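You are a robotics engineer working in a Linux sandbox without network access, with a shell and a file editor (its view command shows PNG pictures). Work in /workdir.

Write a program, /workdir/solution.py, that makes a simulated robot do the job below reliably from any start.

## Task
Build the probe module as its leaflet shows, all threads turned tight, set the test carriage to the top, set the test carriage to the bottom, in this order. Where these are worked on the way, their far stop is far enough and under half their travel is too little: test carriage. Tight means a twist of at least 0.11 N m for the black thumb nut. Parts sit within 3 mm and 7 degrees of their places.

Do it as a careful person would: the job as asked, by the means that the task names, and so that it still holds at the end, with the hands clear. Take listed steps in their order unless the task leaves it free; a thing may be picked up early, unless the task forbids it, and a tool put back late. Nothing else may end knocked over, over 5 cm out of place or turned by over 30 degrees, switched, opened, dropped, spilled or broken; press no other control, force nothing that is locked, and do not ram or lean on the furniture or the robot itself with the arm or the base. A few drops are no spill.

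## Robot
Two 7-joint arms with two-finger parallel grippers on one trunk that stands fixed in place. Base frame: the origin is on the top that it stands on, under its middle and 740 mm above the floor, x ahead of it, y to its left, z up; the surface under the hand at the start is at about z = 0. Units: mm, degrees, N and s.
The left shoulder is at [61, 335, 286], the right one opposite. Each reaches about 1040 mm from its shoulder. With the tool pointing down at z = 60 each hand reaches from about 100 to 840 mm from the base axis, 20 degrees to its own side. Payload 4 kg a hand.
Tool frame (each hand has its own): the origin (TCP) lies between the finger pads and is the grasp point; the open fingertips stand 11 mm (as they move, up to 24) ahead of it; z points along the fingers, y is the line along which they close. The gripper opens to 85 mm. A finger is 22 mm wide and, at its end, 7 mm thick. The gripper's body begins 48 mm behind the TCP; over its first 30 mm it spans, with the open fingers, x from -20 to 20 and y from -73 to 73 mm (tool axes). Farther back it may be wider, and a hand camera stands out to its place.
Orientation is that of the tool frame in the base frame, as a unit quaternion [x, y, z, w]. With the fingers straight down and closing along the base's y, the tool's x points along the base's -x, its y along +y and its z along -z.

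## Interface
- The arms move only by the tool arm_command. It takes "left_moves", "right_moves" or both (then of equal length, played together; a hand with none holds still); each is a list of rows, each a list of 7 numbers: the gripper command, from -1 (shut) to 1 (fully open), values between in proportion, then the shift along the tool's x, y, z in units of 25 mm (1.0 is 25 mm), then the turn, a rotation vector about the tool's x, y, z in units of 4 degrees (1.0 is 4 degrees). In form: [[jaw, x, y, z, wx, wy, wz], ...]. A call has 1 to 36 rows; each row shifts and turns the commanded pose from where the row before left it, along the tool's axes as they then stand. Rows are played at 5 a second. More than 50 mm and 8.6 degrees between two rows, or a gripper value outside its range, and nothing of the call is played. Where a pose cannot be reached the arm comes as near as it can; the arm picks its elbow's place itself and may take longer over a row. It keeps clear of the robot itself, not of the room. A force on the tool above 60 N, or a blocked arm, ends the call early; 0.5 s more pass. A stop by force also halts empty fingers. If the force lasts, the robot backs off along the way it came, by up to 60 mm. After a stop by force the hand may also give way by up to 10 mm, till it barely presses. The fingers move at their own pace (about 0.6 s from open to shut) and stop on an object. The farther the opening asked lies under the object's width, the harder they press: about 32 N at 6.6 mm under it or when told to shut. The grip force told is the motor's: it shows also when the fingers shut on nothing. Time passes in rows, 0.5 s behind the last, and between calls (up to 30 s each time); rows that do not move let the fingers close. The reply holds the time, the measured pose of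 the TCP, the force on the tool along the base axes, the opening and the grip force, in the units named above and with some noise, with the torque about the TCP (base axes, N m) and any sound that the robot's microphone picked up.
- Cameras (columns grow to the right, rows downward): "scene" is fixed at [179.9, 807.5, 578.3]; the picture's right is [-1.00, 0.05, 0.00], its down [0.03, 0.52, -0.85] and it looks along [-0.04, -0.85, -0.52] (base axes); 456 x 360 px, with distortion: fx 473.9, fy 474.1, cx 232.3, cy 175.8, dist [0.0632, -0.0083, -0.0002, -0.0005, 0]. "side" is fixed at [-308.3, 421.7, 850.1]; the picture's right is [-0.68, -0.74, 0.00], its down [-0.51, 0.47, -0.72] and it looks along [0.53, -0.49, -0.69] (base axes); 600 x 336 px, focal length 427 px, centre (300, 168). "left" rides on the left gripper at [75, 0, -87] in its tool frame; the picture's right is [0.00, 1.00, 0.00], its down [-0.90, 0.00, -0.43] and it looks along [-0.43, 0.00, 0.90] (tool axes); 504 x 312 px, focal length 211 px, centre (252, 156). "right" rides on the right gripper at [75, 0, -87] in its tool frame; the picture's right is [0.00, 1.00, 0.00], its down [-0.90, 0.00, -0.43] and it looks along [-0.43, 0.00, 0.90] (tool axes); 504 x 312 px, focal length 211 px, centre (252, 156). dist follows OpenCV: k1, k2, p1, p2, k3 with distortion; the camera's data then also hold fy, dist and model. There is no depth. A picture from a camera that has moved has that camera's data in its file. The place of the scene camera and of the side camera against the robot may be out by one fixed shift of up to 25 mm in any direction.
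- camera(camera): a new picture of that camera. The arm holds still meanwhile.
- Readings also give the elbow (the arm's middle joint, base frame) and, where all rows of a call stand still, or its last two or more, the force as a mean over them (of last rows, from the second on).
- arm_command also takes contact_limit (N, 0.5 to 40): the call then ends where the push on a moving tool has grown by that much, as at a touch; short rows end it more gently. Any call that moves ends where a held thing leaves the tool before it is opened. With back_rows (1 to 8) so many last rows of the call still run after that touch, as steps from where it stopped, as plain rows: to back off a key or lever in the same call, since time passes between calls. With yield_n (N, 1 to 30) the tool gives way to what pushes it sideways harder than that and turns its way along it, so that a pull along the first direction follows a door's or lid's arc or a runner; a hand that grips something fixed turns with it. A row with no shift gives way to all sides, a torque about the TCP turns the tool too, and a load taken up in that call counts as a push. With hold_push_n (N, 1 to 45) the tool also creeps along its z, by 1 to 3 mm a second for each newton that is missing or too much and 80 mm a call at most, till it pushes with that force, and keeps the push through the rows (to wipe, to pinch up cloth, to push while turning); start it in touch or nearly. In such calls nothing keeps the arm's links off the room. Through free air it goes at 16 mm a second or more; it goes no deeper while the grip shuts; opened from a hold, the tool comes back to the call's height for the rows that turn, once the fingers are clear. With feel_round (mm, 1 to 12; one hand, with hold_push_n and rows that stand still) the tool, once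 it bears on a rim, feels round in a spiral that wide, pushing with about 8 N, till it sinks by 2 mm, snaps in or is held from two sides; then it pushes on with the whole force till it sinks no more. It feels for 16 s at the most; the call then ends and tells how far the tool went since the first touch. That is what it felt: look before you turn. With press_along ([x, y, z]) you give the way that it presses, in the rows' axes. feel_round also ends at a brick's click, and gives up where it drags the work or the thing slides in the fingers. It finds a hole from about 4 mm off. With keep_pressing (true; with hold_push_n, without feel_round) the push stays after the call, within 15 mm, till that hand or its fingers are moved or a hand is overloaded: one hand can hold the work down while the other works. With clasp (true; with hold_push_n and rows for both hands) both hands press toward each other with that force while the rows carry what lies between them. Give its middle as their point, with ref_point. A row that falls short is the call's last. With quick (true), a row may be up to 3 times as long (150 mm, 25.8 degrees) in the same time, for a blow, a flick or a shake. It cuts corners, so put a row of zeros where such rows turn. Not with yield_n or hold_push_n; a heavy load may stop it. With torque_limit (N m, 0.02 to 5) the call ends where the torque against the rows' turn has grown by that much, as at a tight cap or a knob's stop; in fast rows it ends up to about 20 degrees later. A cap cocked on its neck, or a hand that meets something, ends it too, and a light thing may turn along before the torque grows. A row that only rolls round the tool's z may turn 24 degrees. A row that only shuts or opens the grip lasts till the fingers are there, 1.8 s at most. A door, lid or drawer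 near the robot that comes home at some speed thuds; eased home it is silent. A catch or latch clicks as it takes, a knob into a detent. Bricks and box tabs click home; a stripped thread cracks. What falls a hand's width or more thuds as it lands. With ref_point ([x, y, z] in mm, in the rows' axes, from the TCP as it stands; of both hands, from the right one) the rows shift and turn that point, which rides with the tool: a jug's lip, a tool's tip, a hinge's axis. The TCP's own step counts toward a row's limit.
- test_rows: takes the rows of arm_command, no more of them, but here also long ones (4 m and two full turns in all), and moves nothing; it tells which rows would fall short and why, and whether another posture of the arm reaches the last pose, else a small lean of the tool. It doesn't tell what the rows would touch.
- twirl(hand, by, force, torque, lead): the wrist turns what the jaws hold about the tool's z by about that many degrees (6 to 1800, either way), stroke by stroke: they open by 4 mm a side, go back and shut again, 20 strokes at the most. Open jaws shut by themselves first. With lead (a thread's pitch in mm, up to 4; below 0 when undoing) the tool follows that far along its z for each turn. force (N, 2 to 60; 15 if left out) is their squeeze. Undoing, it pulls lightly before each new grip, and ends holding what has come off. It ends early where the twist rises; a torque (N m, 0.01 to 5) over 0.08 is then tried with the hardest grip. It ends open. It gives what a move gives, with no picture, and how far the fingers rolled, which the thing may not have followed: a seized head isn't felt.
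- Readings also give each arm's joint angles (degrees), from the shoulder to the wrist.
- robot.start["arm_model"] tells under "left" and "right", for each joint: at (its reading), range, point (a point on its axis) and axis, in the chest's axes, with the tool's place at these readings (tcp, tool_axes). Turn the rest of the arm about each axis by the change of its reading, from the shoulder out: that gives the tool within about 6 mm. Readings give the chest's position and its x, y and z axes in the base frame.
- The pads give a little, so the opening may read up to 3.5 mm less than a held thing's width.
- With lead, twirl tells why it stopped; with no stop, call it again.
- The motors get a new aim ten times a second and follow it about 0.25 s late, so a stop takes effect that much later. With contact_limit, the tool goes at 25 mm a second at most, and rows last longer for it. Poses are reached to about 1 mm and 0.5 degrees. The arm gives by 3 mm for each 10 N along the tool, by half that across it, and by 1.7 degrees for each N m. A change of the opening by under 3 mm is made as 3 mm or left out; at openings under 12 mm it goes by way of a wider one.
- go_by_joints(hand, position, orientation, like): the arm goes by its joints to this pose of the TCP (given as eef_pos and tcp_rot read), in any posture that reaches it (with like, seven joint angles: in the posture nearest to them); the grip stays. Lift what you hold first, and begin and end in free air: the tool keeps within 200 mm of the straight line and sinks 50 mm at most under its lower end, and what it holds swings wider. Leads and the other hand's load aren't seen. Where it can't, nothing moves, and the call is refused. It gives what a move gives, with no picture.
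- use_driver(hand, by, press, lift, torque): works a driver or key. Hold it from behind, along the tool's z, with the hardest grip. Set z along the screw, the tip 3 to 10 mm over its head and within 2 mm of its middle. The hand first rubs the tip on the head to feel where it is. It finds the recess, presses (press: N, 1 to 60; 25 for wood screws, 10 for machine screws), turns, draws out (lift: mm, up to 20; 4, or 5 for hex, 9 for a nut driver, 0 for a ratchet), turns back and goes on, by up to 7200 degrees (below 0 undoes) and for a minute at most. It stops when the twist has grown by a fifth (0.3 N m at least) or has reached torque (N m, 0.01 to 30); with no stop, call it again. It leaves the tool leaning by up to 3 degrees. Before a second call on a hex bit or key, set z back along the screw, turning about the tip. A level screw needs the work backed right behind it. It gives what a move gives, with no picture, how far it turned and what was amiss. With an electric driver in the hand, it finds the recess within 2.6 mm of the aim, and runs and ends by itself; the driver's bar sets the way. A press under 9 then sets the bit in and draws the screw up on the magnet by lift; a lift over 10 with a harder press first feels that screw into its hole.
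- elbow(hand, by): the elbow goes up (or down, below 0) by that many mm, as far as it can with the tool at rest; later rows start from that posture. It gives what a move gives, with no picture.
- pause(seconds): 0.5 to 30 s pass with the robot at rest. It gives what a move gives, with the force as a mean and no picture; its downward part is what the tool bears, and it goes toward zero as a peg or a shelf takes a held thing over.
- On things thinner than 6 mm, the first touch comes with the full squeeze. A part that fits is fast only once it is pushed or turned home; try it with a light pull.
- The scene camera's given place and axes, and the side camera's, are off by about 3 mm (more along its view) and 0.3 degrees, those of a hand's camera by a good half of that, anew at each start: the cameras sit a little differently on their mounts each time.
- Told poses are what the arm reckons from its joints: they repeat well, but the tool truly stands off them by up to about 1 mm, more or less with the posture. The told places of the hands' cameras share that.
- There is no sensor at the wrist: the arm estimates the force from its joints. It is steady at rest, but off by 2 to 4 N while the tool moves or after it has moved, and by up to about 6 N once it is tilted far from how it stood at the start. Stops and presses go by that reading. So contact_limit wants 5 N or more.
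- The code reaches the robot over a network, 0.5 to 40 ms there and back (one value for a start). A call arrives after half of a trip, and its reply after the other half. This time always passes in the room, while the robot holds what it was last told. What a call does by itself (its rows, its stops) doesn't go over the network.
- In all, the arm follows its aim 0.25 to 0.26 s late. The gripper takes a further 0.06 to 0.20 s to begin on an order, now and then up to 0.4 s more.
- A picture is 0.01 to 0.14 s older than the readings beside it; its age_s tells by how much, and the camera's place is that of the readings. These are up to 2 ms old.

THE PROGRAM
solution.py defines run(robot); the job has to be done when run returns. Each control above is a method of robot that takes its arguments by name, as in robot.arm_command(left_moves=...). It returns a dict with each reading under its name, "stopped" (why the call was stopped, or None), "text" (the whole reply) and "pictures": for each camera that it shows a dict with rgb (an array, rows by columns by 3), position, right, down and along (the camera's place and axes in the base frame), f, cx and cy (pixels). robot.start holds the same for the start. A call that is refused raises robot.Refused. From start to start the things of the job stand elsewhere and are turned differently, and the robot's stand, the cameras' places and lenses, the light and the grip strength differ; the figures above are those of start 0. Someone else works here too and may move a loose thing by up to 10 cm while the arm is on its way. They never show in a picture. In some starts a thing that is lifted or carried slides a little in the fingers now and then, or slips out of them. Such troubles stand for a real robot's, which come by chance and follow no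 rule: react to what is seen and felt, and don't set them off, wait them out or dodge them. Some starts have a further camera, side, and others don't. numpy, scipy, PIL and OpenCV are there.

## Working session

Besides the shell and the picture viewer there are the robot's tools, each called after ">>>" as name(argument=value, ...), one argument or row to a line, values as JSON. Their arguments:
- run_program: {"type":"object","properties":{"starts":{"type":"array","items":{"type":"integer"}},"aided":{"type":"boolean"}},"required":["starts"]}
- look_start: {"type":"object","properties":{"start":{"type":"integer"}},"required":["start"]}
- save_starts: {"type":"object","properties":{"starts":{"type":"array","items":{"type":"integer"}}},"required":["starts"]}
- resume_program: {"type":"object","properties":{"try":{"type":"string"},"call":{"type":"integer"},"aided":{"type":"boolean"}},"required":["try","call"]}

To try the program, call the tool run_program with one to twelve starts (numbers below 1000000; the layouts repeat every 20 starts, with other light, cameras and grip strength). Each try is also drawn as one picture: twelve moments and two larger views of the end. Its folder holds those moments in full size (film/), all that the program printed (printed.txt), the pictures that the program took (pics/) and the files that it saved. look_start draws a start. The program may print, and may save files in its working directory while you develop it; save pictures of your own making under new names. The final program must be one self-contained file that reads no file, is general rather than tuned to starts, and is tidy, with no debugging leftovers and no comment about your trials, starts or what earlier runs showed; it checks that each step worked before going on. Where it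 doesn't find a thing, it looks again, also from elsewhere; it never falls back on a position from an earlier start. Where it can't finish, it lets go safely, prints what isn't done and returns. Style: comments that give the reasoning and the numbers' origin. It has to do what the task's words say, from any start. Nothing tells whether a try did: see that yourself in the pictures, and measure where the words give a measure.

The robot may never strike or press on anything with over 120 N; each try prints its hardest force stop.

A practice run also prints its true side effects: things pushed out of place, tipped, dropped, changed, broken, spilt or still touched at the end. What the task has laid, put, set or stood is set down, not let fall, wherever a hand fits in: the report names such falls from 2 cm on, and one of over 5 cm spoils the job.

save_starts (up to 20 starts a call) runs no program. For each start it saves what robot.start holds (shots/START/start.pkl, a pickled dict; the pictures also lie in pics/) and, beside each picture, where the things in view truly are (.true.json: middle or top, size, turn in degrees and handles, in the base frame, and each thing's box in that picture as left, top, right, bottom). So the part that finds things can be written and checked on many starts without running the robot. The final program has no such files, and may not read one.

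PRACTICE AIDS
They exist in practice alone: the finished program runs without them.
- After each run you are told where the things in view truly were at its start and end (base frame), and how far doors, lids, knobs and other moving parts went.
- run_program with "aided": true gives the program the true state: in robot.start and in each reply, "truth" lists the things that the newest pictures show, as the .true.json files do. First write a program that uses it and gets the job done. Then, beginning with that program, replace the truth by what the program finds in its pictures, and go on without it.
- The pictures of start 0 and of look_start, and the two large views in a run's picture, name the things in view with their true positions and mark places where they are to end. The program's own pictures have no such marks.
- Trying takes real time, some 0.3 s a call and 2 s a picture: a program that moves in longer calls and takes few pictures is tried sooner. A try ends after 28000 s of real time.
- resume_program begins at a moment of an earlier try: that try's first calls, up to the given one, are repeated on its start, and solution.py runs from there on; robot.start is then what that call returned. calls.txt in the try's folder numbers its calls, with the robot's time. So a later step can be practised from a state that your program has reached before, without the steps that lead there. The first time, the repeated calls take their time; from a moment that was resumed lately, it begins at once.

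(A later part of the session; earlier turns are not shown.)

>>> run_program(
  starts=[24,26],
  aided=true,
)

```text
start 24: the program crashed; ended at 623 s after 306 calls; force stops 0; side effects: em motor is still touched; picture: runs/036_start24/film.png
truly, at the start (base frame, mm): brass guide bush middle [180.0, -82.0, 10.0], turned 43.0 degrees; red probe plunger middle [345.0, 105.0, 28.0], turned 58.0 degrees; blue coil spring middle [441.0, -137.0, 17.0], turned 126.0 degrees; green sensor board middle [369.0, 226.0, 20.0], turned -105.0 degrees; small square motor middle [284.0, -253.0, 21.0], turned 1.0 degrees; spacer tube middle [235.0, -245.0, 29.0], turned -131.0 degrees; spacer tube middle [154.0, -39.0, 29.0], turned -121.0 degrees; white module cover middle [350.0, -34.0, 30.0], turned 118.0 degrees; yellow encoder wheel middle [448.0, -236.0, 6.0], turned -14.0 degrees; black thumb nut middle [345.0, -174.0, 7.0], turned -72.0 degrees; black thumb nut middle [325.0, -282.0, 7.0], turned 92.0 degrees; test carriage middle [415.0, 53.0, 63.0], slid to 0.0 (shut 0.0, open 150.0); probe module leaflet middle [626.0, -217.0, 133.0], turned -90.0 degrees
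truly, at the end (base frame, mm): brass guide bush middle [321.0, 55.0, 56.0], turned 91.0 degrees; red probe plunger middle [321.0, 55.0, 60.0], turned -15.0 degrees; blue coil spring middle [320.0, 55.0, 93.0], turned 75.0 degrees; green sensor board middle [342.0, 55.0, 76.0], turned -90.0 degrees; small square motor middle [365.0, 55.0, 167.0], turned 90.0 degrees; spacer tube middle [235.0, -245.0, 29.0], turned -131.0 degrees; spacer tube middle [154.0, -39.0, 29.0], turned -121.0 degrees; white module cover middle [344.0, -21.0, 30.0], turned 108.0 degrees; yellow encoder wheel middle [448.0, -236.0, 6.0], turned -14.0 degrees; black thumb nut middle [345.0, -174.0, 7.0], turned -72.0 degrees; black thumb nut middle [325.0, -282.0, 7.0], turned 92.0 degrees; test carriage middle [415.0, 53.0, 64.0], slid to 0.8 (shut 0.0, open 150.0); wooden parts holder middle [327.0, 237.0, 12.0], turned -105.0 degrees; yellow fuse module middle [335.0, 355.0, 14.0], turned -90.0 degrees; purple motor driver middle [405.0, 355.0, 13.0], turned -90.0 degrees; white safety link middle [265.0, 355.0, 14.0], turned -90.0 degrees
truly, parts that move: test carriage slides from 0 (shut) to 150 (open) mm: 0 at the start, 0 to 0.8 on the way, 0.8 at the end
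practice: too many calls

start 26: the program crashed; ended at 624 s after 231 calls; force stops 0; side effects: none; picture: runs/036_start26/film.png
truly, at the start (base frame, mm): brass guide bush middle [408.0, 150.0, 10.0], turned -77.0 degrees; red probe plunger middle [156.0, -9.0, 28.0], turned -141.0 degrees; blue coil spring middle [279.0, 156.0, 17.0], turned -43.0 degrees; green sensor board middle [304.0, 86.0, 20.0], turned -88.0 degrees; small square motor middle [238.0, -141.0, 21.0], turned 115.0 degrees; spacer tube middle [333.0, -268.0, 29.0], turned 176.0 degrees; spacer tube middle [192.0, -62.0, 29.0], turned 163.0 degrees; white module cover middle [239.0, -314.0, 30.0], turned 11.0 degrees; yellow encoder wheel middle [276.0, -58.0, 6.0], turned 102.0 degrees; black thumb nut middle [287.0, -139.0, 7.0], turned -46.0 degrees; black thumb nut middle [75.0, -141.0, 7.0], turned -141.0 degrees; test carriage middle [365.0, 3.0, 63.0], slid to 0.0 (shut 0.0, open 150.0); probe module leaflet middle [541.0, -247.0, 133.0], turned -100.0 degrees; purple motor driver middle [355.0, 305.0, 13.0], turned -90.0 degrees; yellow fuse module middle [285.0, 305.0, 14.0], turned -90.0 degrees; wooden parts holder middle [260.0, 84.0, 12.0], turned -88.0 degrees
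truly, at the end (base frame, mm): brass guide bush middle [263.0, 7.0, 66.0], turned -18.0 degrees; red probe plunger middle [156.0, -9.0, 28.0], turned -141.0 degrees; blue coil spring middle [279.0, 156.0, 17.0], turned -43.0 degrees; green sensor board middle [304.0, 86.0, 20.0], turned -88.0 degrees; small square motor middle [238.0, -141.0, 21.0], turned 115.0 degrees; spacer tube middle [333.0, -268.0, 29.0], turned 176.0 degrees; spacer tube middle [192.0, -62.0, 29.0], turned 163.0 degrees; white module cover middle [239.0, -314.0, 30.0], turned 11.0 degrees; yellow encoder wheel middle [276.0, -58.0, 6.0], turned 102.0 degrees; black thumb nut middle [287.0, -139.0, 7.0], turned -46.0 degrees; black thumb nut middle [75.0, -141.0, 7.0], turned -141.0 degrees; test carriage middle [365.0, 3.0, 63.0], slid to 0.0 (shut 0.0, open 150.0); wooden parts holder middle [260.0, 84.0, 12.0], turned -88.0 degrees; white safety link middle [215.0, 305.0, 14.0], turned -90.0 degrees; purple motor driver middle [355.0, 305.0, 13.0], turned -90.0 degrees; probe module leaflet middle [541.0, -247.0, 133.0], turned -100.0 degrees
truly, parts that move: test carriage slides from 0 (shut) to 150 (open) mm: 0 at the start, 0 to 0 on the way, 0 at the end
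practice: too many calls
```

```bash
cd /workdir && cat tmp/lg.sh && W=170 tmp/lg.sh 36 24 | head -150
```

```text
#!/bin/bash
# lg.sh run start [from] [to] : compact log
grep -v "     seen" /workdir/runs/$(printf %03d $1)_start$2/log.txt | sed -e 's/stopped in row \([0-9]*\) ([a-z]* hand): the force on the tool changed.*/TOUCH \1/' -e 's/; the commanded pose.*//' -e 's/, None)/)/g' -e 's/array(\(\[[^]]*\]\))/\1/g' -e 's/\.0\([],]\)/\1/g' -e 's/  */ /g' -e 's/\[ /[/g' -e 's/^\[\([0-9]*\)\.[0-9] [0-9]* /\1/' | cut -c1-${W:-200}
0#0] CASE {'first': 4, 'drops': ['travel', 'beside', 'travel']}
43#16] insert [0.3 -0.2 -0.4] [-0.8 2.5 3.4]
45#17] press [0.3 -0.2 -0.5] [-2.9 4.4 14.7]
46#19] ease [-0.1 0. 0. ] [-2.9 4.4 14.7] [-0.4 1.5 -1. ]
71#34] > arm_command TOUCH 34
78#34] insert [0.1 -0.3 0.3] [-0.2 2. 0.6]
80#35] press [0.2 -0.5 0.3] [-1.2 3.1 7. ]
81#37] ease [-0.1 0. 0. ] [-1.2 3.1 7. ] [-0.1 2. 0.1]
108#52] insert [-0.1 -0.2 -0.2] [-0.7 3. 4.3]
110#53] press [0. -0.3 -0.2] [-0.7 3.1 4.4]
111#55] ease [0. 0. 0.] [-0.7 3.1 4.4] [-0.2 2.6 -0.1]
139#70] insert [0.1 -0.2 -0.2] [-1.6 -0.1 3.5]
141#71] press [0.1 -0.3 -0.3] [-3.6 2.2 15.3]
142#73] ease [0. 0. 0.1] [-3.6 2.2 15.3] [-1.6 -0.2 1.1]
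145#75] STEP 7
145#75] PLAN motor [284. -253. 21.] 0 1 0.8 left yaw 1 lean 0 open 41 cost 1.8 tipped None [69. 50. -0. 56. 0. 74. 110.] []
150#79] PLAN motor [284.7 -253.1 21. ] 0 0 0.74 left yaw 0 lean 0 open 41 cost 1.3 tipped None [69. 50. -0. 56. 0. 74. 111.] [([284, -253, 21], 0, 1.0)]
153#81] near 0.49 [0.06 0.07 0.06] [0.59] [282.9 -251.8 21. ] 0.0 0.6 [([284, -253, 21], 0, 1.0)]
158#84] shut 28.2 32.7 [-0.1 -0.2 0.1] [-0.8 0.3 -0.3]
158#85] in hand 0.42 [-1. 0.1 0. ] -0.0 0.56 [-1.2 0.1 0.2] -0.2 0.56 w 28.2 true [([-1.28, -0.15, 0.55], 0)]
158#85] grip [-0.7 0.1 0. ]
161#88] in hand 0.64 [-0.2 0. -0. ] 0.0 0.64 [0. -0. -0.3] 0.3 0.64 w 28.2 true [([-1.04, -0.54, 0.19], 0)]
161#88] PLACE motor yaw 0 cost 1.0 [48. 27. 0. 96. -0. 57. 132.]
166#91] INJECT motor travel [-27. -159. 165.]
166#91] TROUBLE the motor fell
168#92] back off [[317., -104., 181.]]
168#93] INSPECT [318. -104. 10.] left 30 0 5.5
173#97] INSPECT [318. -104. 10.] left 180 20 9.3
182#101] INSPECT [318. -104. 10.] left -90 20 8.9
189#105] INSPECT [318. -104. 10.] left 0 40 13.5
200#110] FOUND motor [-39.3 -140.1 23.4] 117 -96 0.1 foot 3.6 level 0 next 0.06 [305.7 -85.1 23.4] [([302, -89, 14], 90, 4.0)]
200#110] PLAN motor [299.8 -77.3 13.7] 90 94 0.52 left yaw 94 lean 15 open 41 cost 7.0 tipped 90 [65. 45. 0. 71. 6. 78. 19.] [([302, -89, 14], 90, 4.0)]
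235#114] PLAN motor [299.9 -77.1 13.4] 91 95 0.48 left yaw 95 lean 14 open 41 cost 6.3 tipped 90 [64. 45. 0. 72. 5. 77. 19.] [([302, -89, 14], 90, 4.0)]
239#116] near 0.52 [0.04 -0. 0.14] [0.7] [299.4 -76.8 13. ] 90.5 95.5 [([302, -89, 14], 90, 4.0)]
243#119] shut 28.2 32.2 [-0.6 0.3 -0.3] [-1. 1.3 0. ]
243#120] in hand 0.69 [-0.7 -0.2 -0. ] -0.0 0.69 [1.3 0.1 -1.9] -0.5 0.75 w 28.2 true [([11.91, -0.59, -3.48], 90)]
243#120] grip [-0.6 -0. -0. ]
247#123] in hand 0.7 [0.1 -0.1 -0. ] -0.0 0.65 [1. 0.1 -1.1] -0.2 0.71 w 28.2 true [([12.16, -0.74, -3.71], 90)]
247#123] ASIDE [185. 85. 27.] 90 15 [69. 23. 0. 121. 7. 50. 16.]
252#127] in hand 0.82 [0.1 -0. -0. ] -0.0 0.82 [0.7 0.1 -0.9] -0.2 0.85 w 28.2 true [([11.64, 0.25, -3.96], 91)]
252#127] ASIDE [185. 85. 27.] 90 15 [69. 23. 0. 121. 7. 50. 16.]
254#129] > arm_command TOUCH 9
257#129] down [-0.2 0.3 0.5] [-2.1 0.9 1.3]
258#131] ease [0. -0.1 -0.1] [-2.1 0.9 1.3] [-2.2 1.1 1.2]
261#133] PLAN motor [185. 95. 13.6] 90 90 0.52 right yaw -90 lean 25 open 41 cost 17.1 tipped 0 [78. 54. -0. 58. 5. 93. 11.] [([185, 83, 104], 91, 0.0)]
279#139] PLAN motor [184.7 94.7 13.4] 91 90 0.48 right yaw -90 lean 26 open 41 cost 10.1 tipped 0 [79. 55. -0. 57. 5. 94. 11.] [([185, 83, 14], 90, 0.0)]
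282#141] near 0.34 [0.08 -0. 0.09] [0.48] [184.6 95.4 14.2] 90.9 90.8 [([185, 83, 14], 90, 0.0)]
287#144] shut 28.2 32.4 [-0.3 -0.1 0.3] [0.1 0.5 1.2]
287#145] in hand 0.49 [0.6 0.1 0. ] 0.0 0.55 [-2.7 -0. 3.6] 0.2 0.58 w 28.2 true [([-10.6 , 0.61, 5.93], 90)]
287#145] grip [0.6 0.1 0. ]
290#148] in hand 0.53 [-2.1 -0.1 0. ] 0.0 0.53 [-1. -0.1 1.5] 3.4 0.66 w 28.2 true [([-11.72, 0.48, 5.71], 90)]
290#148] ASIDE [225. 200. 32.] -90 65 [42. 51. -20. 134. -153. 60. -164.]
307#153] in hand 0.58 [-1.2 0. 0. ] 0.0 0.65 [-0.9 0.1 0.6] 2.4 0.7 w 28.2 true [([-12.61, 0.43, 6.13], 179)]
307#153] ASIDE [185. 200. 32.] -90 65 [49. 51. -20. 138. -160. 65. -162.]
310#155] > arm_command TOUCH 3
311#155] down [0.3 0.1 13.8] [-0.2 1.1 1.7]
313#157] ease [-0.2 0.1 0. ] [-0.2 1.1 1.7] [-0.8 1.2 2. ]
316#159] PLAN motor [185. 215. 21.] 0 90 0.52 right yaw 180 lean 0 open 41 cost 7.6 tipped None [77. 41. -0. 75. 0. 64. -77.] [([225, 215, 97], 179, 1.0)]
330#165] PLAN motor [180.4 216.9 21. ] 0 0 0.72 right yaw -180 lean 0 open 41 cost 3.6 tipped None [77. 41. -0. 75. 0. 64. -77.] [([184, 215, 21], 180, 1.0)]
332#167] near 0.48 [0.08 0.03 0.08] [0.32] [179.6 216.8 21. ] 0.0 0.5 [([184, 215, 21], 180, 1.0)]
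337#170] shut 28.2 32.6 [-0.4 -0. 0.1] [-0.6 1.6 1.6]
337#171] in hand 0.23 [-1.4 0. 0. ] -0.0 0.39 [3.7 0.2 -10.7] -1.9 0.67 w 28.2 true [([6.26, 0.4 , -0.21], 180)]
337#171] grip [-2. 0. -0.]
341#174] in hand 0.32 [0.7 -0.1 -0. ] 0.0 0.39 [3.2 0. -4.5] 0.3 0.47 w 28.2 true [([8.35, 0.62, -0.07], 180)]
341#174] PLACE motor yaw 0 cost 5.0 [56. 37. -0. 77. 0. 66. 124.]
353#177] in hand 0.33 [0.4 -0. 0. ] -0.0 0.35 [2.4 -0.1 -4.4] -0.8 0.37 w 28.2 true [([6.95, 0.04, 0.19], 180)]
354#179] in hand 0.36 [0.1 -0. -0. ] 0.0 0.37 [4.5 0.1 -5.7] 0.7 0.41 w 28.2 true [([7.25, 0.31, 0.19], 180)]
354#179] stand [0.1 0.3 -0.1] [345.1 55.3 -0.1] -0.1 0.7
355#181] > arm_command TOUCH 28
361#181] insert [0.1 0.1 -0.1] [0.2 0.5 1.9]
363#182] press [0.2 0.2 -0.1] [-1.4 -2. 11.2]
364#184] ease [0. 0.1 0. ] [-1.4 -2. 11.2] [0.4 0.3 1.8]
371#190] CHECK motor [-0.7 0. 11. ] 0.54 0.46 else [-0.7 0. 11. ] 0.54 [-0.6 -0.3 0.1] right -30 [366.1 55.3 75.9] []
374#193] CHECK motor [-0.7 0. 11. ] 0.51 0.41 else [-0.7 0. 11. ] 0.51 [-0.4 -0.3 0.4] right -30 [366.1 55.3 75.9] []
385#200] touch [0.6 0. -1.3] [0.7 -0.2 3.6]
388#201] pressed [5.8 1.6 -1.9] [3.7 -1.9 19.2]
389#203] ease [0.1 -0.1 0.2] [3.7 -1.9 19.2] [-0.5 0.9 -0.1]
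395#208] CHECK motor [0.7 0. 2.5] 0.08 0.06 else [0.7 0. 3. ] 0.07 [-1.1 -0.3 0.4] right -60 [366.1 55.3 75.9] [([367, 55, 72], 139, 179.0)]
395#208] TROUBLE the motor fell
395#208] back off [[418., 114., 178.]]
396#209] INSPECT [366. 55. 71.] right -60 0 5.1
396#209] back off [[418., 114., 178.], [418., 114., 203.]]
402#214] INSPECT [366. 55. 71.] right 90 40 10.0
402#214] back off [[380., 31., 188.], [365., 17., 203.]]
413#219] INSPECT [366. 55. 71.] right 150 0 12.5
418#223] INSPECT [366. 55. 71.] left -90 40 15.3
443#228] FOUND motor [21.8 0.6 71.4] 143 179 0.52 foot 53.1 level 0 next 0.47 [366.8 55.6 71.4] [([367, 55, 72], 139, 179.0)]
443#228] PLAN motor [366.8 55.6 71.4] 143 179 0.72 left yaw 179 lean 8 open 41 cost 6.5 tipped 90 [48. 15. 0. 109. 8. 51. -52.] [([367, 55, 72], 139, 179.0)]
478#232] PLAN motor [366.8 55.6 71.4] 143 179 0.72 left yaw 179 lean 8 open 41 cost 4.7 tipped 90 [48. 15. 0. 109. 8. 51. -52.] [([367, 55, 72], 139, 179.0)]
481#234] near 0.54 [0.02 0. 0. ] [0.72] [366.8 55.2 71.3] 143.2 179.1 [([367, 55, 72], 139, 179.0)]
487#237] shut 28.2 33.4 [-0.1 -0.1 -0.3] [1.8 -0.7 0.5]
487#238] in hand 0.5 [-0.6 0.2 -0. ] -0.0 0.59 [0.8 -0. -1.3] -1.1 0.62 w 28.2 true [([-0.3 , 0.61, -0.43], 139)]
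487#238] grip [2.3 -0. -0. ]
491#241] in hand 0.63 [-3.2 -0. 0. ] -0.0 0.76 [-2.3 0.2 -1.3] -0.6 0.8 w 28.2 true [([-3.05, 0.45, -0.43], 139)]
491#241] ASIDE [185. 121. 28.] 90 45 [74. 41. 0. 106. 12. 76. 9.]
492#242] back off [[366., 55., 185.], [341., 55., 185.]]
499#247] in hand 0.58 [-1.5 -0. -0. ] 0.0 0.86 [-0.6 -0.1 -3.3] -0.4 0.88 w 28.2 true [([-2.27, -0.2 , -0.69], 86)]
499#247] ASIDE [185. 121. 28.] 90 45 [74. 41. 0. 106. 12. 76. 9.]
502#249] > arm_command TOUCH 10
504#249] down [0.1 0. -0.5] [1.5 -0.8 1.1]
506#251] ease [0. 0. 0.] [1.5 -0.8 1.1] [1.5 -0.9 1.1]
509#253] PLAN motor [185. 135. 13.6] 90 90 0.52 right yaw -90 lean 25 open 41 cost 18.2 tipped 0 [79. 60. -0. 44. 5. 100. 11.] [([186, 136, 106], 86, -85.0)]
527#259] PLAN motor [184.8 137.6 13.7] 91 90 0.48 right yaw -90 lean 26 open 41 cost 11.9 tipped 0 [79. 62. -0. 41. 5. 102. 11.] [([185, 137, 14], 90, -90.0)]
529#261] near 0.45 [0.08 0. 0.08] [0.59] [184.6 137.6 13.7] 90.6 91.5 [([185, 137, 14], 90, -90.0)]
534#264] shut 28.2 32.4 [0.1 0.7 0.6] [-0.5 1.5 1.3]
534#265] in hand 0.57 [-0.6 -0. 0. ] 0.0 0.63 [-2. 0. 1.5] -0.4 0.63 w 28.2 true [([-1.12, 1.5 , 0.99], 90)]
534#265] grip [-0.6 -0. 0. ]
538#268] in hand 0.62 [0. 0.1 0. ] 0.0 0.62 [-1.1 0.1 1.2] 0.0 0.61 w 28.2 true [([-0.71, 1.15, 0.56], 90)]
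538#268] ASIDE [199. -145. 33.] 0 65 [1. 60. -35. 103. -4. 81. 145.]
538#268] back off [[181., 201., 138.], [181., 201., 163.], [181., 201., 188.], [206., 201., 188.]]
550#273] in hand 0.78 [0.1 0.2 0. ] -0.0 0.75 [-1.6 0.1 1.6] -0.3 0.76 w 28.2 true [([-1.14, 0.29, 1.06], 1)]
550#273] ASIDE [239. -145. 33.] 0 65 [11. 57. -18. 96. -12. 89. 158.]
553#276] in hand 0.77 [0.1 0.2 0. ] -0.0 0.75 [-1.7 0.1 1.7] -0.4 0.77 w 28.2 true [([-1.31, 0.35, 1.16], 1)]
553#276] ASIDE [185. 201. 33.] -90 65 [37. 57. -37. 137. -167. 61. -146.]
573#281] in hand 0.78 [0.1 0.1 0. ] 0.0 0.77 [-2. 0.1 1.9] -1.2 0.77 w 28.2 true [([-1.5 , 1.18, 0.72], 1)]
573#281] ASIDE [185. 201. 33.] -90 65 [37. 57. -37. 137. -167. 61. -146.]
576#283] > arm_command TOUCH 10
578#283] down [-0.6 0.1 1.9] [-0.7 0.8 2.7]
580#285] ease [0. 0. 0.] [-0.7 0.8 2.7] [-1.3 1.1 3. ]
583#287] PLAN motor [185. 215. 21.] 0 90 0.52 right yaw 180 lean 0 open 41 cost 7.6 tipped None [77. 41. -0. 75. 0. 64. -77.] [([185, 215, 109], 1, -89.0)]
598#293] PLAN motor [183.3 216.2 21. ] 0 1 0.77 right yaw -179 lean 0 open 41 cost 7.8 tipped None [78. 41. -0. 75. 0. 64. -77.] [([184, 215, 21], 0, -90.0)]
601#295] near 0.67 [0.07 0.07 0.09] [0.63] [183.6 215.7 21. ] 0.0 0.6 [([184, 215, 21], 0, -90.0)]
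606#298] shut 28.2 32.3 [0.2 -0.1 0.1] [-0.3 0.9 0.7]
606#299] in hand 0.67 [0.3 -0. -0. ] 0.0 0.7 [0.6 0. -0.1] 1.1 0.66 w 28.2 true [([1.48, 0.93, 0.13], 0)]
606#299] grip [0.2 0. -0. ]
610#302] in hand 0.76 [0.2 0.1 -0. ] 0.0 0.78 [0.6 0.1 -0.1] 1.5 0.75 w 28.2 true [([1.1 , 0.68, -0.33], 0)]
610#302] PLACE motor yaw 0 cost 5.1 [55. 38. -0. 76. 0. 66. 125.]
621#305] in hand 0.65 [0.1 0.2 -0. ] -0.0 0.68 [0.5 0.1 -1. ] -0.6 0.69 w 28.2 true [([0.93, 0.62, -0.04], 0)]
```

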